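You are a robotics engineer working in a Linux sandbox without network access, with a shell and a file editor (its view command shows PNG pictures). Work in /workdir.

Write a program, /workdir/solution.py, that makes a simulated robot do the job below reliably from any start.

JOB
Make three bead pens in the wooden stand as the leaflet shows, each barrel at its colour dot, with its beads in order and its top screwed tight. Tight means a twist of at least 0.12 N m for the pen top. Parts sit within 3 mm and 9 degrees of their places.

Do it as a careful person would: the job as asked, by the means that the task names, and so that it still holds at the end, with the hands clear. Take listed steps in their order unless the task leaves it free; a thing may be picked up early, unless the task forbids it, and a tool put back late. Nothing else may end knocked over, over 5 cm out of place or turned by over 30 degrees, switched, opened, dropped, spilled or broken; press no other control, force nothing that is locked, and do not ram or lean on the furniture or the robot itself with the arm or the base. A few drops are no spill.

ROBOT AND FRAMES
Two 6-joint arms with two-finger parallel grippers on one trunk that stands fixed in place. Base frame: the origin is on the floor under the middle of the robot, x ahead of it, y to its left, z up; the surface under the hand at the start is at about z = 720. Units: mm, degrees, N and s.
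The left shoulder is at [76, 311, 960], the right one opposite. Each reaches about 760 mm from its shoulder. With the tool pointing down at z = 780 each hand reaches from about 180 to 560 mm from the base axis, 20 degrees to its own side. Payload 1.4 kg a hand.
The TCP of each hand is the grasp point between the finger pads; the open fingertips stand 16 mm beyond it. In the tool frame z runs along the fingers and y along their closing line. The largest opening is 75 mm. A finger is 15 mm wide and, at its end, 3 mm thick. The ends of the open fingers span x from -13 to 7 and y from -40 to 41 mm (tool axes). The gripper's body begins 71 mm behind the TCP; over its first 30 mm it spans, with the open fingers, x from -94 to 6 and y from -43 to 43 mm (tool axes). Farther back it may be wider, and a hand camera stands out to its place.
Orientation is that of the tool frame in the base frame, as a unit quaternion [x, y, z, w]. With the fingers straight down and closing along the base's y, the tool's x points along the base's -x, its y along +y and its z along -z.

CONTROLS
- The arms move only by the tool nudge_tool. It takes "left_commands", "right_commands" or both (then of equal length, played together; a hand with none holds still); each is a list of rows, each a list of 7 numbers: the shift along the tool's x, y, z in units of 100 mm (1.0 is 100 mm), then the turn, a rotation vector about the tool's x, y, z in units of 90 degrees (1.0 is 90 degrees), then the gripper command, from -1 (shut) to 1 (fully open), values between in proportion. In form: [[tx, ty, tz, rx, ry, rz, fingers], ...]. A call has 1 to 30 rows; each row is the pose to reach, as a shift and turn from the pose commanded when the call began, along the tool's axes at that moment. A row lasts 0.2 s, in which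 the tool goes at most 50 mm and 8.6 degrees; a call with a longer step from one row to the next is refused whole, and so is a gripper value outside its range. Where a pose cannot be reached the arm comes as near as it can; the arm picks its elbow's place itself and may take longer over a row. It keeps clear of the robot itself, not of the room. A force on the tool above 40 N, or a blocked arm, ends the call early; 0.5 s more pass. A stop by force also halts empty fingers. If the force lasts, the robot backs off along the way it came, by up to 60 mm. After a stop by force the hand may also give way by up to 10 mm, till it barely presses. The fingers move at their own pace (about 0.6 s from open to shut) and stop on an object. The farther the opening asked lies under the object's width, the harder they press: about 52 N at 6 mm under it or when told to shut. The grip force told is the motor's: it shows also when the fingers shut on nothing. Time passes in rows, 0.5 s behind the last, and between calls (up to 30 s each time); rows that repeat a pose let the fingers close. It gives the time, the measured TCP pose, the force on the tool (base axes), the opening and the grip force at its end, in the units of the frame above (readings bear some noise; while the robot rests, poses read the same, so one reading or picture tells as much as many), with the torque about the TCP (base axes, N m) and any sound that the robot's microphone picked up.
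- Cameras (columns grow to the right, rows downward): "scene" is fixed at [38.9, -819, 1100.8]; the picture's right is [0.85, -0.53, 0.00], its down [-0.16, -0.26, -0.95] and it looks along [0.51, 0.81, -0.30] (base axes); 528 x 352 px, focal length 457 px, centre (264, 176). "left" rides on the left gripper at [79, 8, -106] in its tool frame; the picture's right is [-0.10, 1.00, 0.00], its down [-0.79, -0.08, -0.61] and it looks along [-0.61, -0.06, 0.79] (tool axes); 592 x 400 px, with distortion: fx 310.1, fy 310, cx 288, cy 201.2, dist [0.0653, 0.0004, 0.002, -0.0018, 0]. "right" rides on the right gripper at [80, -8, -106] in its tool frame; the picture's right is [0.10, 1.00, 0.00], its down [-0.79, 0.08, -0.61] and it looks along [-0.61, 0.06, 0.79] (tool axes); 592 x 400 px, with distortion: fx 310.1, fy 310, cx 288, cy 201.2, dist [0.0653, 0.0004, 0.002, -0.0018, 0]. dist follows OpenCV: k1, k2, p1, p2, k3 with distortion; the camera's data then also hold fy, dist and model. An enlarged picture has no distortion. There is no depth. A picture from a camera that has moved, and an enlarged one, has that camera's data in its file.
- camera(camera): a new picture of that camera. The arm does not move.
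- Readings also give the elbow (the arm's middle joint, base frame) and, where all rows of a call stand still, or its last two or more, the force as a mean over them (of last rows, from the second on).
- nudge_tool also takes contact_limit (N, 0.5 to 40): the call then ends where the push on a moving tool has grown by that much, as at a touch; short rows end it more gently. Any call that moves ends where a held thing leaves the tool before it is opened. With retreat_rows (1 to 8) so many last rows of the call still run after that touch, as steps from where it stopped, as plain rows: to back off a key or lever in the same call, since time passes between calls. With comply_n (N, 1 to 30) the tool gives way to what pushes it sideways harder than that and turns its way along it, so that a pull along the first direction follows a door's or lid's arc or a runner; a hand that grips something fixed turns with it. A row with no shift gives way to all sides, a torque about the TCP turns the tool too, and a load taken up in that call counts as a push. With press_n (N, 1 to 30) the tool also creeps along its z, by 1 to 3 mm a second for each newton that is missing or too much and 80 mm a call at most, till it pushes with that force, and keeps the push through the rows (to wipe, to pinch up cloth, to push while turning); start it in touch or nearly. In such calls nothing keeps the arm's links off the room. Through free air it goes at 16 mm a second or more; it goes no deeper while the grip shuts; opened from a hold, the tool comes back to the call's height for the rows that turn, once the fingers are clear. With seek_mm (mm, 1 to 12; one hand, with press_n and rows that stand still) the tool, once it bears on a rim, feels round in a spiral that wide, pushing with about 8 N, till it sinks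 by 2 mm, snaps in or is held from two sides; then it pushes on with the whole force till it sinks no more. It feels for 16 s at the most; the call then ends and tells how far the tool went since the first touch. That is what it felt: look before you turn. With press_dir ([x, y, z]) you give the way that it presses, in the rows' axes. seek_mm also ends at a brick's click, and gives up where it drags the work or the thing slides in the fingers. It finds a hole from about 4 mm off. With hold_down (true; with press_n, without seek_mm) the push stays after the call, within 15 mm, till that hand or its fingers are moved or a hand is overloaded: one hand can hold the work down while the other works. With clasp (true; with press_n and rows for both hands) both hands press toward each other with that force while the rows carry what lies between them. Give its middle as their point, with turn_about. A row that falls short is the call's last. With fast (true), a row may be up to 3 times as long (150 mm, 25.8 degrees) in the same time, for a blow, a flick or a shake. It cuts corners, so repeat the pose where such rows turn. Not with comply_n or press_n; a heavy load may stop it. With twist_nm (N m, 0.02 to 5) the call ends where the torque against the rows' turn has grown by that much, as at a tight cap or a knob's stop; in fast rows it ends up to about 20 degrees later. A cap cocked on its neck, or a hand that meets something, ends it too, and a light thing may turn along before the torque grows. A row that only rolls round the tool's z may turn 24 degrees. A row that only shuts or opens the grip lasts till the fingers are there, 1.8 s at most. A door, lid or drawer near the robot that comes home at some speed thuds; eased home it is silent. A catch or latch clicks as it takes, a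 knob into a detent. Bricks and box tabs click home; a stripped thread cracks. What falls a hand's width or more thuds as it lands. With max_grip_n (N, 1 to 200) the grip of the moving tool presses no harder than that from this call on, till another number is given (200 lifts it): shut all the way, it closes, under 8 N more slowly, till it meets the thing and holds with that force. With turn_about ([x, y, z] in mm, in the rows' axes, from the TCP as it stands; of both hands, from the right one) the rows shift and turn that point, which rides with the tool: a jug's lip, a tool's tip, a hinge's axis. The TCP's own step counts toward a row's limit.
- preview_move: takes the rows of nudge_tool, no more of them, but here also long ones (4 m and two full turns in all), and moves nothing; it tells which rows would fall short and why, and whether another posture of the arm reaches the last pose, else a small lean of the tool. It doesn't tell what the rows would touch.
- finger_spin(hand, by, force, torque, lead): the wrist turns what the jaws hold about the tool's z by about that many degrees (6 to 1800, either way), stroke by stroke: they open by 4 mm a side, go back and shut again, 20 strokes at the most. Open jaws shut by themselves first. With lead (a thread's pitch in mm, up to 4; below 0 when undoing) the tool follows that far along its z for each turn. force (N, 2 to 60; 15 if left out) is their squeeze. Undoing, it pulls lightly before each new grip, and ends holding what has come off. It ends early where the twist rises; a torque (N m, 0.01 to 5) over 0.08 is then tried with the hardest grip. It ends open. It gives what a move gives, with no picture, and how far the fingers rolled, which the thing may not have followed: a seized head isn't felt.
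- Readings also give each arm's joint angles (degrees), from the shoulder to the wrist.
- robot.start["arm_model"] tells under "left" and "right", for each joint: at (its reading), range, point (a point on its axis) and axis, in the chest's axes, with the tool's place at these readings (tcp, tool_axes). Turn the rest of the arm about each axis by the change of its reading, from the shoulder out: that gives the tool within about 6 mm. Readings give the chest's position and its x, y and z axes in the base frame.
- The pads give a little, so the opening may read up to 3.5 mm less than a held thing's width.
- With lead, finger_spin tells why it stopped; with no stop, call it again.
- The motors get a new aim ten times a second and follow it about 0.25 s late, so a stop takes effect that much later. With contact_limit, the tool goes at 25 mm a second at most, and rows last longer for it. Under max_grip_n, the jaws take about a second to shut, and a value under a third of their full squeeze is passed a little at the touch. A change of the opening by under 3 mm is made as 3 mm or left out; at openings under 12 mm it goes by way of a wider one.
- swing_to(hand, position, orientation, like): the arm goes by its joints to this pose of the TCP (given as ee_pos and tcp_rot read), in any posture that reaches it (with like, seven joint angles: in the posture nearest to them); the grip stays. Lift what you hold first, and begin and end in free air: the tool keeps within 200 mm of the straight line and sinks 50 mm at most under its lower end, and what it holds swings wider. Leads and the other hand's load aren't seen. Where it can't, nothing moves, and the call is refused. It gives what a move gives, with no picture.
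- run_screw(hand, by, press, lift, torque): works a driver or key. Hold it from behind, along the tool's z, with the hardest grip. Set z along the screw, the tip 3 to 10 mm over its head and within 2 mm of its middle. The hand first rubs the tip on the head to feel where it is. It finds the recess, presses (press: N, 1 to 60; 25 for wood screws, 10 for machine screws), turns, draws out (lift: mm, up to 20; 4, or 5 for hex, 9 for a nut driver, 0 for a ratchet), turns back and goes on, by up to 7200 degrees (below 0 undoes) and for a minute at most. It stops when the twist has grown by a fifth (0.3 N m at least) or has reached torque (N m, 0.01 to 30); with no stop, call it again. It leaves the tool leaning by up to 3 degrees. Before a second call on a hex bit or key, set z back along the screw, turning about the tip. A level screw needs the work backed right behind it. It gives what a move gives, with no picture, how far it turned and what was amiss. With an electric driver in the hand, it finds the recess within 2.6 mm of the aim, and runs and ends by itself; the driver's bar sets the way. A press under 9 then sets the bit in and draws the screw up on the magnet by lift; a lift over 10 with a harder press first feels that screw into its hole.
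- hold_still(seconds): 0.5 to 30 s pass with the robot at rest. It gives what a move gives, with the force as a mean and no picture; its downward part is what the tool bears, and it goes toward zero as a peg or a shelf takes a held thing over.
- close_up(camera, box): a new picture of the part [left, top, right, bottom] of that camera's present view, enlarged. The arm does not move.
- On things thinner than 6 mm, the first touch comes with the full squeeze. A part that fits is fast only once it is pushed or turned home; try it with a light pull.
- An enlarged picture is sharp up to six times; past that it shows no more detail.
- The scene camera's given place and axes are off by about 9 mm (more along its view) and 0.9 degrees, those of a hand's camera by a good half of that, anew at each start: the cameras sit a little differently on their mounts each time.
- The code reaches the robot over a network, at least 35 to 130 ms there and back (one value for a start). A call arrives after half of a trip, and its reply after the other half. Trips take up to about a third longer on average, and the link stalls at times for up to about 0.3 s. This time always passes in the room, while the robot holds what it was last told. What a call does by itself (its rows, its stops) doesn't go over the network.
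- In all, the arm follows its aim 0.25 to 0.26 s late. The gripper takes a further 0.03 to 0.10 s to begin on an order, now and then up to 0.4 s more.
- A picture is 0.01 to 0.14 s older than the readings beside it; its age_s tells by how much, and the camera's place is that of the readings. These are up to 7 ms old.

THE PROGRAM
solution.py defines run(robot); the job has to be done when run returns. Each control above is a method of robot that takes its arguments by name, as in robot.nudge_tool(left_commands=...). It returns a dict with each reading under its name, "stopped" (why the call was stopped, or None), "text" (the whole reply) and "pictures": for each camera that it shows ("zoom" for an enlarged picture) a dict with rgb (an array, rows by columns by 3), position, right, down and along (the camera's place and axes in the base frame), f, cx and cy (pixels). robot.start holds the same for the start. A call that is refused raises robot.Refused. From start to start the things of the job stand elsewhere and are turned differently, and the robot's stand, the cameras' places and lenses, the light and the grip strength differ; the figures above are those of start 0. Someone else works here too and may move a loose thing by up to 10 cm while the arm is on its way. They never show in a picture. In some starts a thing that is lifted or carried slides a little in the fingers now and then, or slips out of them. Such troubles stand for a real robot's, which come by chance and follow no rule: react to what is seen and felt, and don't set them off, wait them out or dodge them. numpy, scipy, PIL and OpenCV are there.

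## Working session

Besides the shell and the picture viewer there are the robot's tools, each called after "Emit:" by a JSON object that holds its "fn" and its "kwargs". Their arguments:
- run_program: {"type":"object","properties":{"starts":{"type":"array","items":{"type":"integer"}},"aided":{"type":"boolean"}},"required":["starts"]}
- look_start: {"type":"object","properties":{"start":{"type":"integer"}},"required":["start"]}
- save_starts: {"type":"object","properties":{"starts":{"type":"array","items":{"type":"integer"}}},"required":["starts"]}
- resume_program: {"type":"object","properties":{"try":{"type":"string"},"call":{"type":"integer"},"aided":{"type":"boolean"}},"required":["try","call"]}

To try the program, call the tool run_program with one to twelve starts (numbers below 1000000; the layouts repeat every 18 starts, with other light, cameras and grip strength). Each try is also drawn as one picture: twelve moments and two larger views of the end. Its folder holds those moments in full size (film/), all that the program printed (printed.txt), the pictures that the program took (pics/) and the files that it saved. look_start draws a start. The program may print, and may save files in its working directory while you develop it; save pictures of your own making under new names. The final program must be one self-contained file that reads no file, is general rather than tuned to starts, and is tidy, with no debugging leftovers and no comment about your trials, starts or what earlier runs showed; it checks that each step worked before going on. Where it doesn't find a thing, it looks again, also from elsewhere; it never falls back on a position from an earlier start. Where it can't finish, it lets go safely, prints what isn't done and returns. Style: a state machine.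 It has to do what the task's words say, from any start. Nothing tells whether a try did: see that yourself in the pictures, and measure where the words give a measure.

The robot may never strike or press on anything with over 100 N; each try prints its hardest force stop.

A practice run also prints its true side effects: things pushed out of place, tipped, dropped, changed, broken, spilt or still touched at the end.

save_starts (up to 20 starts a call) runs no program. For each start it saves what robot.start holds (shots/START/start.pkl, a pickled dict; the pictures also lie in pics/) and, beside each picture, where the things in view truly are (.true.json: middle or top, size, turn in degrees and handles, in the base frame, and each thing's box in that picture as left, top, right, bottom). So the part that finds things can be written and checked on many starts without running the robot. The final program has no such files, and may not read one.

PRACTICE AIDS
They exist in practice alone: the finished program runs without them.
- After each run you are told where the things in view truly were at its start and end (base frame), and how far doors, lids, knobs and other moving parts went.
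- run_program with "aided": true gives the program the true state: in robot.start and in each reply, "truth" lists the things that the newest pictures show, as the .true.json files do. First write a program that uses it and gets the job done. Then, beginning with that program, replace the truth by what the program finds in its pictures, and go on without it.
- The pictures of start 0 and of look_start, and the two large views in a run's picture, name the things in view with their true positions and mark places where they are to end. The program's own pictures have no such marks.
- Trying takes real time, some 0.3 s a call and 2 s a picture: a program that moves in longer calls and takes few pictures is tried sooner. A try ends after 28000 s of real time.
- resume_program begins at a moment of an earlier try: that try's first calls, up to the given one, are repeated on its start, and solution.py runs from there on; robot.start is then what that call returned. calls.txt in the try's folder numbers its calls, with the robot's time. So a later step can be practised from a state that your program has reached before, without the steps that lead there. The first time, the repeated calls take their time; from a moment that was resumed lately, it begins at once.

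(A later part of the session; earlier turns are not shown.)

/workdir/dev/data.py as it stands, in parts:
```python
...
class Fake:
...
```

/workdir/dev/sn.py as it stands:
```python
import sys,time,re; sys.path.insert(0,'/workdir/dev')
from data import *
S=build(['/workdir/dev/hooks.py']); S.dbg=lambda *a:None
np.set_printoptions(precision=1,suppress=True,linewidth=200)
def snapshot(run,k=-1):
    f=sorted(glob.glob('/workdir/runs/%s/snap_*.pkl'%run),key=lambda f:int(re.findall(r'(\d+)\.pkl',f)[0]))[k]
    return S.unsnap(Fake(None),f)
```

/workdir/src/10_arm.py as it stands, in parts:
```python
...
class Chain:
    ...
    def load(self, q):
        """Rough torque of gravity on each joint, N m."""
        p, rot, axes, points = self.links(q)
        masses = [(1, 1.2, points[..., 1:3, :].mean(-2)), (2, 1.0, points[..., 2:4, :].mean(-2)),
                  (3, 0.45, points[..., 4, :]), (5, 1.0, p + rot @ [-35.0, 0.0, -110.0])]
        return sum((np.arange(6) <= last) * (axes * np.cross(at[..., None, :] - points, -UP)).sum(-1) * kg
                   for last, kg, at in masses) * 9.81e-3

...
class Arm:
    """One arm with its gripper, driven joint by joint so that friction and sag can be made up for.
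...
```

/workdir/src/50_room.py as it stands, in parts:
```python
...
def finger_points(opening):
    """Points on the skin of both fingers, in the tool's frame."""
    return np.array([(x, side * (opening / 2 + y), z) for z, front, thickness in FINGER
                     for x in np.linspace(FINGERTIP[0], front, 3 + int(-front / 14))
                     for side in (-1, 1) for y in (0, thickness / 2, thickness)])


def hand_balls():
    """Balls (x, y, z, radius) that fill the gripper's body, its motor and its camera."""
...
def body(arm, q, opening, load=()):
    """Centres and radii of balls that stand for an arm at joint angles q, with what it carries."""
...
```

```bash
cd /workdir/dev && grep -h "stance\|merit" ../runs/035_start*/dbg.txt | paste - - | awk '{print $3,$6,$7,$8,$9,$10}' | uniq | tr '\n' ';'; cat > s5.py <<'E'
from sn import *
def events(runs):
  for d in sorted(glob.glob('/workdir/runs/%s_start*'%runs)):
    L=pickle.load(open(d+'/log.pkl','rb'))
    for pic in L['start']['pictures'].values():
        if pic['rgb'] is None: pic['rgb']=np.zeros((400,592,3),np.uint8)
    arms={h:S.Arm(Fake(L['start']),h) for h in('left','right')}; st={h:dict(q=arms[h].q,aim=arms[h].q,w=75) for h in arms}
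    for a in arms.values(): a.errors[:]=0
    for c in L['calls']:
        if 'q' in c:
            st[c['side']]=c; t=' '.join(c.get('notes',[]))
            yield d[-2:],c,arms,dict(st),t
if __name__=='__main__':
  nf=len(S.finger_points(10)); hb=S.hand_balls()
  names=['fing']*nf+['body']*12+['motor']*3+['brack']*5+['cam']*12+['fore']*5+['wrist']*5
  seen=0; ok=[]
  for n,c,arms,st,t in events('035'):
    h=c['side']; o='left' if h=='right' else 'right'
    if 'other arm' in t or (c['stack'].startswith('play<follow<pivot') and not t):
        A=S.body(arms[h],c['q'],c['w']); B=S.body(arms[o],st[o]['q'],st[o]['w'])
        D=np.linalg.norm(A[0][:,None]-B[0],axis=-1)-A[1][:,None]-B[1]; i,j=np.unravel_index(D.argmin(),D.shape)
        if t:
            key=(n,round(c['yt'][0]/8),round(c['p'][2]/8))
            if key!=seen: print(n,c['n'],h[0],c['p'],c['yt'],st[o]['p'],st[o]['yt'],'gap %.0f'%D.min(),names[i],i-nf,names[j],j-nf)
            seen=key
        else: ok.append((n,round(D.min()),names[i],names[j]))
  print(sorted(set(ok),key=lambda x:x[1])[:20])
E
python3 s5.py | cut -c1-170 | awk 'NR%2==1 || /^\[/' | head -50
```

```text
1.32 left -0.00 5.00 40.00 -40.00;1.32 left 10.00 5.00 50.00 -30.00;1.32 left -10.00 5.00 30.00 -50.00;1.32 left -20.00 5.00 20.00 -60.00;2.67 left 10.00 10.00 50.00 -30.00;2.67 left -0.00 10.00 40.00 -40.00;2.67 left -10.00 10.00 30.00 -50.00;2.67 left -20.00 10.00 20.00 -60.00;5.32 right 30.00 5.00 70.00 -10.00;0.68 right 30.00 0.00 70.00 -10.00;4.69 right 0.00 15.00 30.00 -40.00;0.44 right 10.00 0.00 60.00 -30.00;0.44 right 0.00 0.00 50.00 -40.00;0.44 right -10.00 0.00 40.00 -50.00;0.44 right 20.00 0.00 60.00 -30.00;0.91 right 0.00 0.00 50.00 -40.00;4.20 left 10.00 15.00 40.00 -20.00;4.20 left 10.00 15.00 50.00 -20.00;4.20 left -0.00 15.00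 40.00 -30.00;4.20 left 10.00 15.00 30.00 -20.00;2.75 right -20.00 10.00 20.00 -60.00;2.75 right -10.00 10.00 30.00 -50.00;2.75 right 0.00 10.00 40.00 -40.00;2.75 right -20.00 10.00 10.00 -60.00;36 678 r [ 412.1 -101.4  807.4] [29.7 24.5] [476.3 -16.3 941.3] [-72.9  54. ] gap 21 wrist 41 fing -202
36 682 r [ 414.6 -100.1  808.6] [29.7 24.4] [476.3 -16.3 941.3] [-72.9  54. ] gap 18 wrist 41 fing -202
36 688 r [ 414.5 -100.1  804. ] [29.7 23.7] [476.3 -16.3 941.3] [-72.9  54. ] gap 17 wrist 41 fing -202
36 694 r [ 412.7 -101.1  804.2] [29.7 23.1] [476.3 -16.3 941.3] [-72.9  54. ] gap 17 wrist 41 fing -202
41 946 r [408.5 -11.4 896.1] [-3.5 10.1] [408.2 -15.9 790.9] [-9.7 71.2] gap 1 fing -392 fing -56
41 993 r [411.6  -9.8 885. ] [ 5.2 10.4] [400.9 -13.  789.1] [-9.5 70.9] gap 6 fing -350 fing -56
41 1006 r [407.7  -8.  892.3] [-23.1   9.7] [400.9 -13.  789.1] [-9.5 70.9] gap 4 fing -376 fing -60
41 1010 r [410.1 -10.5 892.4] [ 6.5 11. ] [400.9 -13.  789.1] [-9.5 70.9] gap 5 fing -373 fing -56
41 1020 r [410.8 -10.8 873. ] [-27.9  10. ] [400.9 -13.  789.1] [-9.5 70.9] gap 4 fing -329 fing -60
41 1056 r [410.8  -7.2 887.4] [-6.1 10.3] [402.2 -12.3 791.1] [-19.4  71. ] gap 4 fing -350 fing -56
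41 1063 r [409.9  -9.  877.1] [-7.5  9.3] [402.2 -12.3 791.1] [-19.4  71. ] gap 1 fing -326 fing -56
41 1097 r [414.9  -8.5 880.9] [-36.4  10.3] [402.2 -12.3 791.1] [-19.4  71. ] gap 5 fing -352 fing -60
41 1112 r [411.4  -8.8 883.7] [-3.6 10.1] [402.2 -12.3 791.1] [-19.4  71. ] gap 3 fing -349 fing -56
41 1137 r [411.3  -9.2 885.4] [-1.  10.1] [402.2 -12.3 791.1] [-19.4  71. ] gap 4 fing -349 fing -56
41 1163 r [411.4  -9.7 885.2] [-7.7 10.1] [402.2 -12.3 791.1] [-19.4  71. ] gap 4 fing -349 fing -56
41 1170 r [411.8  -9.8 876.6] [-5.3  9.6] [402.2 -12.3 791.1] [-19.4  71. ] gap 2 fing -325 fing -56
45 679 l [444.5  18.9 774.1] [-51.3  25.2] [463.  -60.2 943.9] [64.  53.9] gap 7 wrist 41 fing -301
45 715 l [438.5  20.2 767.2] [-51.5  25. ] [460.6 -61.9 940.4] [64.2 53.8] gap 10 wrist 41 fing -301
45 749 l [438.4  22.9 765.1] [-51.3  24.4] [461.5 -60.9 944.2] [64.7 53.9] gap 11 wrist 41 fing -331
52 801 r [ 493.4 -108.9  884.2] [34.9 15. ] [ 487.5 -113.9  789.1] [10.6 71.6] gap 11 cam 22 wrist 41
52 808 r [ 491.9 -109.7  884.9] [30.6 14.5] [ 487.5 -113.9  789.1] [10.6 71.6] gap 10 cam 22 wrist 41
52 816 r [ 491.1 -111.2  884.9] [36.1 14.5] [ 487.5 -113.9  789.1] [10.6 71.6] gap 11 fing -325 fing -56
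52 822 r [ 492.2 -110.2  886. ] [36.1 14.7] [ 487.5 -113.9  789.1] [10.6 71.6] gap 13 fing -325 fing -56
52 827 r [ 492.8 -109.7  885.9] [38.2 14.9] [ 487.5 -113.9  789.1] [10.6 71.6] gap 11 fing -325 fing -56
52 834 r [ 492.8 -110.7  885.1] [38.2 14.6] [ 487.5 -113.9  789.1] [10.6 71.6] gap 10 fing -325 fing -56
52 850 r [ 491.3 -110.9  882.5] [39.4 14.3] [ 487.5 -113.9  789.1] [10.6 71.6] gap 7 fing -325 fing -56
52 862 r [ 494.1 -109.5  888.7] [39.5 16. ] [ 487.5 -113.9  789.1] [10.6 71.6] gap 13 fing -325 fing -56
52 885 r [ 492.1 -109.4  880.4] [33.7 14. ] [ 487.5 -113.9  789.1] [10.6 71.6] gap 9 cam 22 wrist 41
52 896 r [ 491.9 -110.   882.4] [38.7 14.4] [ 487.5 -113.9  789.1] [10.6 71.6] gap 9 fing -325 fing -56
52 904 r [ 493.5 -110.1  887.4] [38.7 15.3] [ 487.5 -113.9  789.1] [10.6 71.6] gap 12 fing -325 fing -56
52 936 r [ 490.7 -109.7  880.8] [39.6 14. ] [ 487.5 -113.9  789.1] [10.6 71.6] gap 7 fing -325 fing -56
52 944 r [ 495.2 -110.8  887.8] [39.1 15.8] [ 487.5 -113.9  789.1] [10.6 71.6] gap 13 fing -325 fing -56
52 949 r [ 494.7 -109.   884.1] [39.7 15. ] [ 487.5 -113.9  789.1] [10.6 71.6] gap 12 fing -325 fing -56
52 960 r [ 493.7 -110.2  886.7] [36.8 15.4] [ 487.5 -113.9  789.1] [10.6 71.6] gap 13 cam 22 wrist 41
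52 980 r [ 492.8 -110.4  884.3] [36.5 15.2] [ 487.5 -113.9  789.1] [10.6 71.6] gap 11 cam 22 wrist 41
52 987 r [ 493.9 -109.   886.8] [33.8 14.5] [ 487.5 -113.9  789.1] [10.6 71.6] gap 14 cam 22 wrist 41
52 994 r [ 497.  -107.1  890.1] [33.5 15.5] [ 487.5 -113.9  789.1] [10.6 71.6] gap 16 cam 22 wrist 41
52 999 r [ 491.2 -109.   884.1] [39.2 13.2] [ 487.5 -113.9  789.1] [10.6 71.6] gap 9 fing -325 fing -56
52 1006 r [ 495.9 -108.7  887.4] [39.1 14.5] [ 487.5 -113.9  789.1] [10.6 71.6] gap 14 fing -325 fing -56
52 1036 r [ 493.7 -109.9  883.9] [25.6 14. ] [ 489.2 -112.6  790.2] [10.7 71.6] gap 9 cam 22 wrist 40
52 1086 r [ 495.3 -109.5  884.6] [27.7 14.8] [ 489.2 -113.   789.2] [10.2 71.5] gap 8 cam 22 wrist 41
52 1097 r [ 488.  -111.5  875.8] [ 0.1 12. ] [ 489.2 -113.   789.2] [10.2 71.5] gap 2 cam 20 wrist 39
52 1116 r [ 495.9 -106.4  891. ] [19.1 16.1] [ 489.2 -113.   789.2] [10.2 71.5] gap 11 cam 22 wrist 40
52 1130 r [ 493.6 -108.1  878.3] [ 5. 14.] [ 489.2 -113.   789.2] [10.2 71.5] gap 3 cam 20 wrist 40
52 1153 r [ 489.3 -111.5  886.3] [ 0.5 13.3] [ 489.2 -113.   789.2] [10.2 71.5] gap 9 cam 20 wrist 39
52 1167 r [ 499.3 -108.1  886.4] [ 7.3 16. ] [ 489.2 -113.   789.2] [10.2 71.5] gap 8 cam 20 wrist 40
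52 1237 r [ 492.5 -109.4  889.3] [10.4 15.1] [ 489.  -112.7  789.9] [ 0.2 71.4] gap 7 cam 21 wrist 41
52 1256 r [ 493.7 -109.6  882.5] [26.3 14.8] [ 489.  -112.7  789.9] [ 0.2 71.4] gap 6 cam 22 wrist 41
52 1272 r [ 495.1 -108.9  884.4] [20.1 15.2] [ 489.  -112.7  789.9] [ 0.2 71.4] gap 3 cam 22 wrist 41
52 1279 r [ 494.2 -110.2  883.8] [28.1 14.9] [ 489.  -112.7  789.9] [ 0.2 71.4] gap 9 cam 22 wrist 41
```

```bash
cd /workdir; ls; ls runs | tail -20; wc -l src/*.py dev/*.py
```

```text
__pycache__
b.sh
dev
mont.py
pics
runs
shots
solution.py
src
start0
033_start20
033_start27
033_start33
034_start20
034_start21
034_start24
034_start27
034_start34
035_start36
035_start38
035_start39
035_start41
035_start42
035_start44
035_start45
035_start47
035_start49
035_start51
035_start52
035_start53
    73 src/00_head.py
   107 src/05_things.py
   372 src/10_arm.py
   185 src/20_view.py
   270 src/30_find.py
    81 src/40_calibrate.py
   221 src/50_room.py
   211 src/55_grips.py
   268 src/60_survey.py
   385 src/70_work.py
   162 src/80_job.py
    32 dev/an1.py
    42 dev/an2.py
    33 dev/arm0.py
     7 dev/calls.py
    25 dev/d1.py
    35 dev/d2.py
    22 dev/d3.py
    54 dev/data.py
    61 dev/devlib.py
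    16 dev/e1.py
     9 dev/ed.py
    82 dev/hooks.py
     9 dev/jl.py
    26 dev/kin.py
    38 dev/ld.py
    18 dev/ld2.py
    35 dev/lib0.py
    40 dev/ms.py
    11 dev/notes.py
    11 dev/pics.py
    13 dev/pp.py
    15 dev/r1.py
    15 dev/r2.py
    27 dev/s1.py
     6 dev/s2.py
    18 dev/s3.py
    16 dev/s4.py
    27 dev/s5.py
    12 dev/sheet.py
     7 dev/sn.py
    25 dev/st1.py
    24 dev/st2.py
    53 dev/t_barrel.py
    36 dev/t_barrel0.py
    91 dev/t_bead.py
    21 dev/t_motion.py
    29 dev/t_pen.py
    14 dev/t_screw.py
    17 dev/t_survey.py
     9 dev/t_survey2.py
    20 dev/th.py
  3436 total
```

```bash
cd /workdir; cat src/00_head.py src/05_things.py src/10_arm.py
```

```text
"""Makes three bead pens in the wooden stand, in the order of the leaflet.

Units are mm and degrees, in the robot's base frame.
"""
import itertools
from dataclasses import dataclass, field
from functools import cached_property

import cv2
import numpy as np
from scipy.spatial import cKDTree
from scipy.spatial.transform import Rotation

UP = np.array([0.0, 0.0, 1.0])


class Trouble(Exception):
    """A step did not work; the state machine decides what follows."""


def unit(v):
    return v / np.linalg.norm(v, axis=-1, keepdims=True)


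def wrap(angle, period=360.0):
    return (angle + period / 2) % period - period / 2


def heading(v):
    return np.degrees(np.arctan2(v[..., 1], v[..., 0]))


def level(angle):
    """The level unit vector with this heading."""
    a = np.radians(angle)
    return np.stack([np.cos(a), np.sin(a), np.zeros_like(a)], axis=-1)


def turn(axis, angle):
    """Rotation matrices about one unit axis, for one angle or many."""
    x, y, z = axis
    cross = np.array([[0, -z, y], [z, 0, -x], [-y, x, 0]])
    a = np.radians(np.asarray(angle, float))[..., None, None]
    return np.eye(3) + np.sin(a) * cross + (1 - np.cos(a)) * (cross @ cross)


def spin(rotvec):
    return Rotation.from_rotvec(rotvec, degrees=True).as_matrix()


def rotvec(matrix):
    return Rotation.from_matrix(matrix).as_rotvec(degrees=True)


def frame(axis):
    """The least turn that takes the upright to this axis."""
    hinge = np.cross(UP, axis) + [1e-9, 0, 0]
    return turn(unit(hinge), np.degrees(np.arccos(np.clip(axis[2], -1, 1))))


def circle(radius, z=0.0, count=24, start=0.0):
    return radius * level(start + np.arange(count) * 360 / count) + z * UP


def attitude(yaw, tilt):
    """Tool axes with level jaws and the fingers leaning from straight down toward the heading yaw."""
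    return turn(UP, yaw) @ turn((0, -1, 0), tilt) @ np.diag([-1.0, 1.0, -1.0])


def yaw_and_tilt(axes):
    yaw = heading(axes[:, 1]) - 90
    return wrap(yaw), np.degrees(np.arctan2(axes[:, 2] @ level(yaw), -axes[2, 2]))


# ---------------------------------------------------------------- the things of the job

TABLE_Z = 720.0
MAT_Z = 726.0
BENCH = np.array([[140.0, -640.0], [760.0, 640.0]])


@dataclass(frozen=True)
class Shape:
    """A part with its axis along z: the profile lists (radius, height above its middle)."""
    width: float
    height: float
    profile: tuple
    sides: int = 24

    def hull(self, facing=0.0):
        return np.vstack([circle(r, z, self.sides, facing + 180 / self.sides) for r, z in self.profile])

    @property
    def mouth(self):
        """How far from the middle the bore begins."""
        return self.height / 2 - 0.7


def mirrored(*profile):
    return tuple((r, side * z) for r, z in profile for side in (1, -1))


ROUND = Shape(16.0, 14.0, mirrored((8, 0), (7.7, 2.1), (6.9, 4.0), (5.6, 5.7), (3.9, 7)))
FACETED = Shape(16.0, 14.0, mirrored((9.2, 2.3), (4.8, 7)), 6)
FLAT = Shape(18.0, 8.0, mirrored((9, 1.4), (7.4, 2.9), (4.5, 4)))
CAP = Shape(12.0, 14.0, ((6.1, -7), (6.1, 4.3), (5.5, 5.8), (4.2, 7)), 12)
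BORE = 1.9

# Shape and colour (relative to the mat) of each kind of loose part.
KINDS = {
    "white": (ROUND, (0.98, 1.02, 1.12)),
    "red": (ROUND, (0.80, 0.15, 0.17)),
    "blue": (ROUND, (0.20, 0.39, 0.89)),
    "yellow": (ROUND, (0.98, 0.89, 0.22)),
    "green": (ROUND, (0.29, 0.66, 0.35)),
    "pink": (FACETED, (0.99, 0.62, 0.86)),
    "teal": (FACETED, (0.16, 0.60, 0.65)),
    "purple": (FACETED, (0.52, 0.29, 0.84)),
    "gold": (FLAT, (0.99, 0.90, 0.46)),
    "black": (FLAT, (0.21, 0.21, 0.24)),
    "top": (CAP, (0.85, 0.83, 0.86)),
}

# What goes on each barrel, from the bottom up.
LEAFLET = {
    "pink": ("white", "pink", "gold", "red", "top"),
    "teal": ("blue", "gold", "white", "teal", "top"),
    "purple": ("purple", "yellow", "green", "black", "top"),
}

STAND_TOP_Z = 766.0
SOCKET_FLOOR_Z = 732.0
SOCKET_RADIUS = 5.25
SOCKET_PITCH = 70.0
DOT_FROM_SOCKET = np.array([-27.0, 0.0, -15.0])
BARREL_RADIUS = 5.0
BARREL_LENGTH = 84.0
ROD_RADIUS = 1.5
ROD_LENGTH = 56.0
COLLAR = 4.0
NIB = 14.0

# Corners of what is fixed round the stand: x and y from its middle, z from the floor.
MAT = np.array([[-160, -419, TABLE_Z - 50], [116, 419, MAT_Z]])
TABLE = np.array([[-208, -900, TABLE_Z - 50], [400, 900, TABLE_Z]])
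FIXTURES = np.array([
    [[-28, -106, MAT_Z], [28, 106, STAND_TOP_Z]],
    [[-35, -112, MAT_Z], [35, 112, MAT_Z + 10]],
    [[64, -347, MAT_Z], [96, -193, MAT_Z + 24]],
    [[-90, 480, TABLE_Z], [170, 720, TABLE_Z + 110]],
    [[215, -900, TABLE_Z], [600, 900, TABLE_Z + 380]],
])
RACK = np.array([80.0, -270.0, MAT_Z])
PINS = np.array([(x, y, MAT_Z) for x in (-110, -50, 10) for y in (190, 245, 300)])

# The slab that the arms stand on, with the margin that the robot keeps from it.
PLATE = np.array([[-200, -430, 803], [161, 430, 861]])

# A finger in the tool's frame: the rear corner of its tip, and (z, x of its front edge, thickness) up to its root.
FINGERTIP = np.array([6.0, 1.4, 16.0])
HEEL = FINGERTIP * [1, 0, 1]
TIP_WIDTH = 11.0
FINGER = ((16, -5, 3), (12, -9, 4), (7, -14, 5.5), (0, -21, 7), (-7, -28, 9.5), (-14, -35, 13), (-21, -42, 16.5),
          (-29, -51, 20), (-36, -61, 23), (-44, -78, 27), (-51, -92, 29), (-62, -92, 29))

# How far under its neck a barrel is carried.
BARREL_GRIP = 15.0

# Where between the pads a barrel is held still, and at which tilt and height.
HOLD_POINT = np.array([1.0, 0.0, 12.0])
HOLD_TILT = 71.0
HOLD_Z = 786.0

# How far below a top's middle the fingers reach when they turn it, and how wide they open to go back.
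TURN_RISE = 4.0
TURN_OPENING = 21.0

# The twist that makes a top tight, N m, and the most that a top is turned in one go.
TIGHT = 0.12
MOST_TURN = 2300.0

# ---------------------------------------------------------------- arms

JOINTS = [0, 1, 3, 4, 5, 6]
BACKLASH = np.array([0.15, 0.04, 0.03, 0.03, 0.07, 0.05])
FRICTION_LAG = np.array([0.40, 1.20, 0.70, 0.85, 0.70, 0.70])
PULSE_LIMIT = np.array([0.0, 0.55, 0.45, 0.55, 0.55, 0.55])
FULL_OPENING = 75.0
STRETCHED = 68.0


class Chain:
    """Kinematics of one arm; every method takes one set of joint angles or many."""

    def __init__(self, model, chest, chest_axes):
        self.zero = np.array(model["at"])[JOINTS]
        self.limits = np.array(model["range"])[JOINTS]
        self.points = chest + np.array(model["point"])[JOINTS] @ chest_axes
        self.axes = unit(np.array(model["axis"])[JOINTS] @ chest_axes)
        self.tcp = chest + np.array(model["tcp"]) @ chest_axes
        self.tool = Rotation.from_matrix((np.array(model["tool_axes"]) @ chest_axes).T).as_matrix()
        self.base = self.points[0] * [1, 1, 0]

    def links(self, q):
        rot, shift = np.broadcast_to(np.eye(3), q.shape[:-1] + (3, 3)), 0.0
        axes, points = [], []
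        for j in range(6):
            axes.append(rot @ self.axes[j])
            points.append(rot @ self.points[j] + shift)
            rot = rot @ turn(self.axes[j], q[..., j] - self.zero[j])
            shift = points[j] - rot @ self.points[j]
        return rot @ self.tcp + shift, rot @ self.tool, np.stack(axes, -2), np.stack(points, -2)

    def pose(self, q):
        return self.links(q)[:2]

    def jacobian(self, q, point=np.zeros(3)):
        """Shift (mm) of a point of the tool and turn (degrees) of the tool per degree of each joint."""
        p, rot, axes, points = self.links(q)
        arms = (p + rot @ point)[..., None, :] - points
        return np.concatenate([np.radians(np.cross(axes, arms)), axes], -1).swapaxes(-1, -2)

    def load(self, q):
        """Rough torque of gravity on each joint, N m."""
        p, rot, axes, points = self.links(q)
        masses = [(1, 1.2, points[..., 1:3, :].mean(-2)), (2, 1.0, points[..., 2:4, :].mean(-2)),
                  (3, 0.45, points[..., 4, :]), (5, 1.0, p + rot @ [-35.0, 0.0, -110.0])]
        return sum((np.arange(6) <= last) * (axes * np.cross(at[..., None, :] - points, -UP)).sum(-1) * kg
                   for last, kg, at in masses) * 9.81e-3

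    def solve(self, p, rot):
        """Elbow-up joint angles for tool poses, and by how much they miss."""
        p, rot = np.asarray(p, float), np.asarray(rot, float)
        shape = np.broadcast_shapes(p.shape[:-1], rot.shape[:-2])
        q = np.broadcast_to([0.0, 25.0, 95.0, 30.0, 90.0, 0.0], shape + (6,)).copy()
        q[..., 0] = self.axes[0, 2] * heading(p - 120 * rot[..., 2] - self.base)
        weight = np.array([1, 1, 1, 4, 4, 4.0])
        for _ in range(40):
            at, axes = self.pose(q)
            twist = rotvec((rot @ axes.swapaxes(-1, -2)).reshape(-1, 3, 3)).reshape(shape + (3,))
            miss = np.concatenate([p - at, twist], -1) * weight
            if np.abs(miss).max() < 0.01:
                break
            jac = self.jacobian(q) * weight[:, None]
            normal = jac.swapaxes(-1, -2) @ jac + 0.02 * np.eye(6)
            step = np.linalg.solve(normal, jac.swapaxes(-1, -2) @ miss[..., None])[..., 0]
            step *= 25 / np.maximum(np.abs(step).max(-1, keepdims=True), 25)
            q = np.clip(q + step, self.limits[:, 0], self.limits[:, 1])
        return q, np.linalg.norm(miss, axis=-1)


class Arm:
    """One arm with its gripper, driven joint by joint so that friction and sag can be made up for.

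    q are the joint readings, aim the commanded joint angles, and errors the
    calibrated differences between the readings and the true arm.
    """

    # Joint offsets, joint flex, tool shift, camera shift, camera turn.
    USUAL_ERRORS = np.r_[np.zeros(6), 0, 0.04, 0.04, 0.3, 0.3, 0, np.zeros(9)]
    ERROR_SPREAD = np.r_[[0.7, 0.8, 1.0, 2.0, 2.0, 2.5], [1e-3, 0.05, 0.05, 0.4, 0.6, 1e-3],
                         [0.8] * 3, [6.0] * 3, [0.8] * 3]

    def __init__(self, robot, side):
        self.robot, self.side = robot, side
        self.sign = 1 if side == "left" else -1
        start = robot.start
        self.chain = Chain(start["arm_model"][side], np.array(start["chest position"]),
                           np.array(start["chest axes"]))
        picture = start["pictures"][side]
        self.lens = {key: picture[key] for key in ("f", "cx", "cy")}
        self.frame_size = np.array(picture["rgb"].shape[1::-1])
        self.mount_at = self.chain.tool.T @ (picture["position"] - self.chain.tcp)
        self.mount_axes = self.chain.tool.T @ camera_axes(picture)
        self.white = np.array([205.0, 197.0, 185.0])
        self.errors = self.USUAL_ERRORS.copy()
        self.lag = np.array([-FRICTION_LAG, FRICTION_LAG])
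        self.kick = np.zeros((2, 6))
        self.slack = np.zeros(6)
        self.q = self.chain.zero.copy()
        self.aim = self.q.copy()
        self.in_step = False
        self.read(start)
        self.opening = self.width

    # ---- readings

    def read(self, reply):
        self.reply = reply
        self.width = reply[self.side + "_grip_width"]
        self.squeeze = reply[self.side + "_grip_force"]
        self.force = np.array(reply[self.side + "_force"])
        self.torque = np.array(reply[self.side + "_ft_torque"])
        angles = np.array(reply[self.side + "_joint angles"])[JOINTS]
        axes = Rotation.from_quat(reply[self.side + "_tcp_rot"]).as_matrix()
        self.note(self.fit_joints(angles, np.array(reply[self.side + "_ee_pos"]), axes, 0.04))

    def fit_joints(self, angles, p, axes, angle_noise):
        at, rot = self.chain.pose(angles)
        design = np.vstack([self.chain.jacobian(angles) / 0.06, np.eye(6) / angle_noise])
        miss = np.r_[p - at, rotvec(axes @ rot.T), np.zeros(6)] / 0.06
        return angles + np.linalg.lstsq(design, miss, rcond=None)[0]

    def note(self, q):
        self.slack = np.clip(self.slack + q - self.q, -BACKLASH, BACKLASH)
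        self.q = q

    def bend(self, q, errors=None):
        errors = self.errors if errors is None else errors
        return errors[:6] + errors[6:12] * self.chain.load(q)

    def true_pose(self, q, errors=None):
        errors = self.errors if errors is None else errors
        p, rot = self.chain.pose(q + self.bend(q, errors))
        return p + rot @ errors[12:15], rot

    def camera_pose(self, q, errors=None):
        errors = self.errors if errors is None else errors
        p, rot = self.true_pose(q, errors)
        return p + rot @ (self.mount_at + errors[15:18]), rot @ self.mount_axes @ spin(errors[18:21])

    def pose(self):
        return self.true_pose(self.q - self.slack)

    def locate(self, point):
        p, rot = self.pose()
        return p + rot @ point

    def joints_for(self, p, rot):
        q, miss = self.chain.solve(p - rot @ self.errors[12:15], rot)
        return q - self.bend(q), miss

    # ---- commands

    def rows(self, aims):
        p0, rot0 = self.chain.pose(self.aim)
        p, rot = self.chain.pose(np.asarray(aims))
        jaws = np.full(len(p), np.clip(2 * self.opening / FULL_OPENING - 1, -1, 1))
        return np.c_[(p - p0) @ rot0 / 100, rotvec(rot0.T @ rot) / 90, jaws].tolist()

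    def resync(self):
        """Makes the commanded pose known again, after a call that ended early or fell short."""
        aim = self.q + self.lag.mean(0)
        p, rot = self.chain.pose(aim)
        try:
            self.read(self.robot.swing_to(hand=self.side, position=p.tolist(),
                                          orientation=Rotation.from_matrix(rot).as_quat().tolist(),
                                          like=np.insert(aim, 2, 0).tolist()))
        except self.robot.Refused:
            pass
        self.aim, self.in_step = aim, True

    def play(self, aims, **options):
        """Runs the joint aims as rows; tells whether all of them were reached."""
        if not self.in_step:
            self.resync()
        aims = np.clip(aims, self.chain.limits[:, 0] + 0.2, self.chain.limits[:, 1] - 0.2)
        rows, last = [], self.aim
        for aim in aims:
            (p0, p1), (rot0, rot1) = self.chain.pose(np.array([last, aim]))
            count = int(max(np.linalg.norm(p1 - p0) / 45, np.linalg.norm(rotvec(rot0.T @ rot1)) / 7.8)) + 1
            rows += [last + (aim - last) * k / count for k in range(1, count + 1)]
            last = aim
        for first in range(0, len(rows), 30):
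            batch = rows[first:first + 30]
            reply = self.robot.nudge_tool(**{self.side + "_commands": self.rows(batch)}, **options)
            self.aim = batch[-1]
            self.read(reply)
            if reply["stopped"] or "out of reach" in reply["text"]:
                self.in_step = False
                return False
        return True

    def follow(self, path, opening=None, **options):
        """Follows a joint path, leading each joint by its friction lag; the fingers go to opening first."""
        aims, at, way = [], self.q.copy(), np.zeros(6)
        if opening is not None:
            self.opening, aims = opening, [self.aim] * 2
        for q in path:
            moves = np.abs(q - at) > 0.2
            way = np.where(moves, np.sign(q - at), way)
            at = np.where(moves, q, at)
            aims.append(q + self.lead(way))
        before = self.q
        if not self.play(aims + [aims[-1]] * 2, **options):
            return False
        for j in np.flatnonzero(way):
            if len(path) < 3 or abs(path[-1][j] - path[-3][j]) > 0.3:
                if abs(self.q[j] - before[j]) > 0.3:
                    self.learn(j, way[j], self.aim[j] - self.q[j], 0.4)
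                    self.slack[j] = way[j] * BACKLASH[j]
        return True

    def lead(self, way):
        return self.lag.mean(0) + way * (self.lag[1] - self.lag[0]) / 2

    def learn(self, j, way, lag, rate):
        change = rate * np.clip(lag - self.lag[int(way > 0), j], -0.8, 0.8)
        self.lag[int(way > 0), j] += change
        self.lag[int(way < 0), j] += change / 2
        middle, half = self.lag[:, j].mean(), np.ptp(self.lag[:, j]) / 2
        self.lag[:, j] = middle + np.array([-1, 1]) * np.clip(half, 0.5 * FRICTION_LAG[j], 1.7 * FRICTION_LAG[j])

    def resting_aim(self):
        """The nearest aim at which no joint is about to slip."""
        middle, half = self.lag.mean(0), (self.lag[1] - self.lag[0]) / 2
        return self.q + middle + np.clip(self.aim - self.q - middle, -0.3 * half, 0.3 * half)

    def trim(self, step):
        """Turns joints by small steps: a short pulse makes a stuck joint slip only a little."""
        way, before = np.sign(step), self.q
        side = (way > 0).astype(int), np.arange(6)
        rest, edge = self.resting_aim(), self.q + self.lead(way)
        large = np.abs(step) > PULSE_LIMIT
        small = (way != 0) & ~large
        pulse = rest + (edge + way * self.kick[side] + step - rest) / 0.62
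        held = np.where(large, edge + step - 0.08 * way * FRICTION_LAG, rest)
        after = np.where(large, edge + step - 0.4 * way * FRICTION_LAG, rest + step / 2)
        aims = [held] * (3 * large.any()) + [np.where(small, pulse, held), after, after]
        if not self.play(aims):
            return False
        moved = (self.q - before) * way
        for j in np.flatnonzero(large):
            self.learn(j, way[j], held[j] - self.q[j], 0.5)
        short = np.where(moved < 0.04, 0.18, np.clip(0.6 * (np.abs(step) - moved), -0.25, 0.1))
        self.kick[side] = np.clip(self.kick[side] + small * short, -0.6, 0.8)
        for j in np.flatnonzero((way == 0) & (np.abs(self.q - before) > 0.12)):
            self.lag[:, j] -= np.clip(self.q[j] - before[j], -0.25, 0.25)
        return True

    def settle(self, goal, axes, point=np.zeros(3), way=UP, across=0.6, along=1.0, tries=14):
        """Brings a point of the tool to goal, within one tolerance along way and one across it."""
        scale = np.eye(6) / 2.5
        scale[:3, :3] = np.outer(way, way) / along + (np.eye(3) - np.outer(way, way)) / across
        effort = np.array([5.0, 2.5, 2.5, 0.8, 0.6, 1.0])
        least = np.array([0.25, 0.08, 0.12, 0.04, 0.04, 0.4])
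        for _ in range(tries):
            p, rot = self.pose()
            miss = scale @ np.r_[goal - p - rot @ point, rotvec(axes @ rot.T)]
            rise = miss[:3] @ way
            if max(np.linalg.norm(miss[:3] - rise * way), abs(rise), np.abs(miss[3:]).max() / 1.3) < 1:
                return True
            jac = scale @ self.chain.jacobian(self.q, point)
            free = np.ones(6, bool)
            while True:
                step = np.linalg.solve((jac * free).T @ (jac * free) + np.diag(0.1 * effort ** 2),
                                       (jac * free).T @ miss)
                worth = np.where(free, np.abs(step) / least, np.inf)
                if worth.min() > 1 or free.sum() == 1:
                    break
                free[worth.argmin()] = False
            if not self.trim(step + np.sign(step) * BACKLASH - free * self.slack):
                return False
        return False

    def arc(self, point, q=None):
        """How a point of the tool moves when the shoulder alone lowers it by 1 mm."""
        way = self.chain.jacobian(self.q if q is None else q, point)[:3, 1]
        return way / -way[2]

    def dip(self, depth, point, pace=2.5, again=False):
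        """Lowers a point of the tool by the shoulder alone, so that no other joint slips; tells how far it went."""
        shoulder, height = np.arange(6) == 1, self.locate(point)[2]
        step = shoulder * depth / -self.chain.jacobian(self.q, point)[2, 1]
        edge = np.where(shoulder, self.q + self.lead(np.sign(step)), self.resting_aim())
        if self.q[2] < STRETCHED:
            edge[2] = self.q[2] - 0.25 * np.sign(depth)
        edge = self.aim if again else edge
        shares = np.linspace(0, 1, int(abs(depth) / pace) + 2)[1:]
        self.play([edge + share * step for share in np.r_[shares, 1.0]])
        return height - self.locate(point)[2]

    def hover(self, goal, rot, point, height, across, along=2.5):
        """Brings a point of the tool to where a dip by height will take it to goal."""
        arc = self.arc(point, self.joints_for(goal - rot @ point, rot)[0])
        gate = goal - height * arc
        if np.linalg.norm(self.locate(point) - gate) > 8:
            self.go((gate - rot @ point, *yaw_and_tilt(rot)), pace=6)
        return self.settle(gate, rot, point, unit(arc), across, along)

    def sink(self, depth, point, patience=3):
        """Dips by depth even if the shoulder starts late; tells whether nothing stopped it."""
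        gone = self.dip(depth, point, pace=2.0)
        while gone < depth - 0.8 and patience:
            step = self.dip(3.0, point, again=True)
            gone, patience = gone + step, patience - (step < 1.2)
        return patience > 0

    def touch_down(self, point, z):
        """Sinks a point of the tool to a height, and on from there until something stops it."""
        if self.sink(self.locate(point)[2] - z, point, 2):
            any(self.dip(3.0, point, again=True) < 1.2 for _ in range(4))

    def route(self, stops, pace=25.0):
        """Joint path through (position, yaw, tilt) stops, curving round the arm's base, and its misses."""
        def polar(p, yaw, tilt):
            out = p - self.chain.base
            return np.array([np.hypot(*out[:2]), heading(out), p[2], wrap(yaw - heading(out)), tilt])

        p, rot = self.pose()
        last, knots = polar(p, *yaw_and_tilt(rot)), []
        for stop in stops:
            knot = polar(*stop)
            change = knot - last
            length = np.linalg.norm([change[0], np.radians(change[1]) * knot[0], change[2]])
            count = int(max(length / pace, np.hypot(change[1] + change[3], change[4]) / 5.5)) + 1
            knots += [last + change * k / count for k in range(1, count + 1)]
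            last = knot
        radius, azimuth, z, yaw, tilt = np.array(knots).T
        points = self.chain.base + radius[:, None] * level(azimuth) + z[:, None] * UP
        return self.joints_for(points, attitude(azimuth + yaw, tilt))

    def go(self, *stops, pace=25.0, **options):
        return self.follow(self.route(stops, pace)[0], **options)

    def shift(self, step, pace=10.0):
        p, rot = self.pose()
        return self.go((p + step, *yaw_and_tilt(rot)), pace=pace)

    def pivot(self, centre, point, yaw, tilt, **options):
        """Turns the tool about the upright through centre, where a point of it stays."""
        start = yaw_and_tilt(self.pose()[1])[0]
        sweep = wrap(yaw - start)
        rot = attitude(start + np.linspace(0, sweep, int(abs(sweep) / 7) + 2)[1:], tilt)
        return self.follow(self.joints_for(centre - rot @ point, rot)[0], **options)

    def grip(self, opening, **options):
        self.opening = opening
        return self.play([self.resting_aim()] * 3, **options)

    def twist(self, centre):
        """The torque on the tool about the upright through centre, N m."""
        return self.torque[2] + np.cross(self.pose()[0] - centre, self.force)[2] / 1000

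    # ---- pictures

    def look(self, zoom=1.0, at=None, centre=None):
        """A picture without distortion, enlarged round a point of the room or a pixel of the full view."""
        half = self.frame_size / zoom / 2
        if at is not None:
            p, axes = self.camera_pose(self.q - self.slack)
            local = (at - p) @ axes
            centre = [self.lens["cx"], self.lens["cy"]] + self.lens["f"] * local[:2] / max(local[2], 1.0)
        centre = np.clip(half if centre is None else centre, half, self.frame_size - half)
        box = np.rint(np.r_[centre - half, centre + half]).astype(int).tolist()
        picture = self.robot.close_up(camera=self.side, box=box)["pictures"]["zoom"]
        return View(self, self.q - self.slack, picture)


def camera_axes(picture):
    return Rotation.from_matrix(np.c_[picture["right"], picture["down"], picture["along"]]).as_matrix()
```

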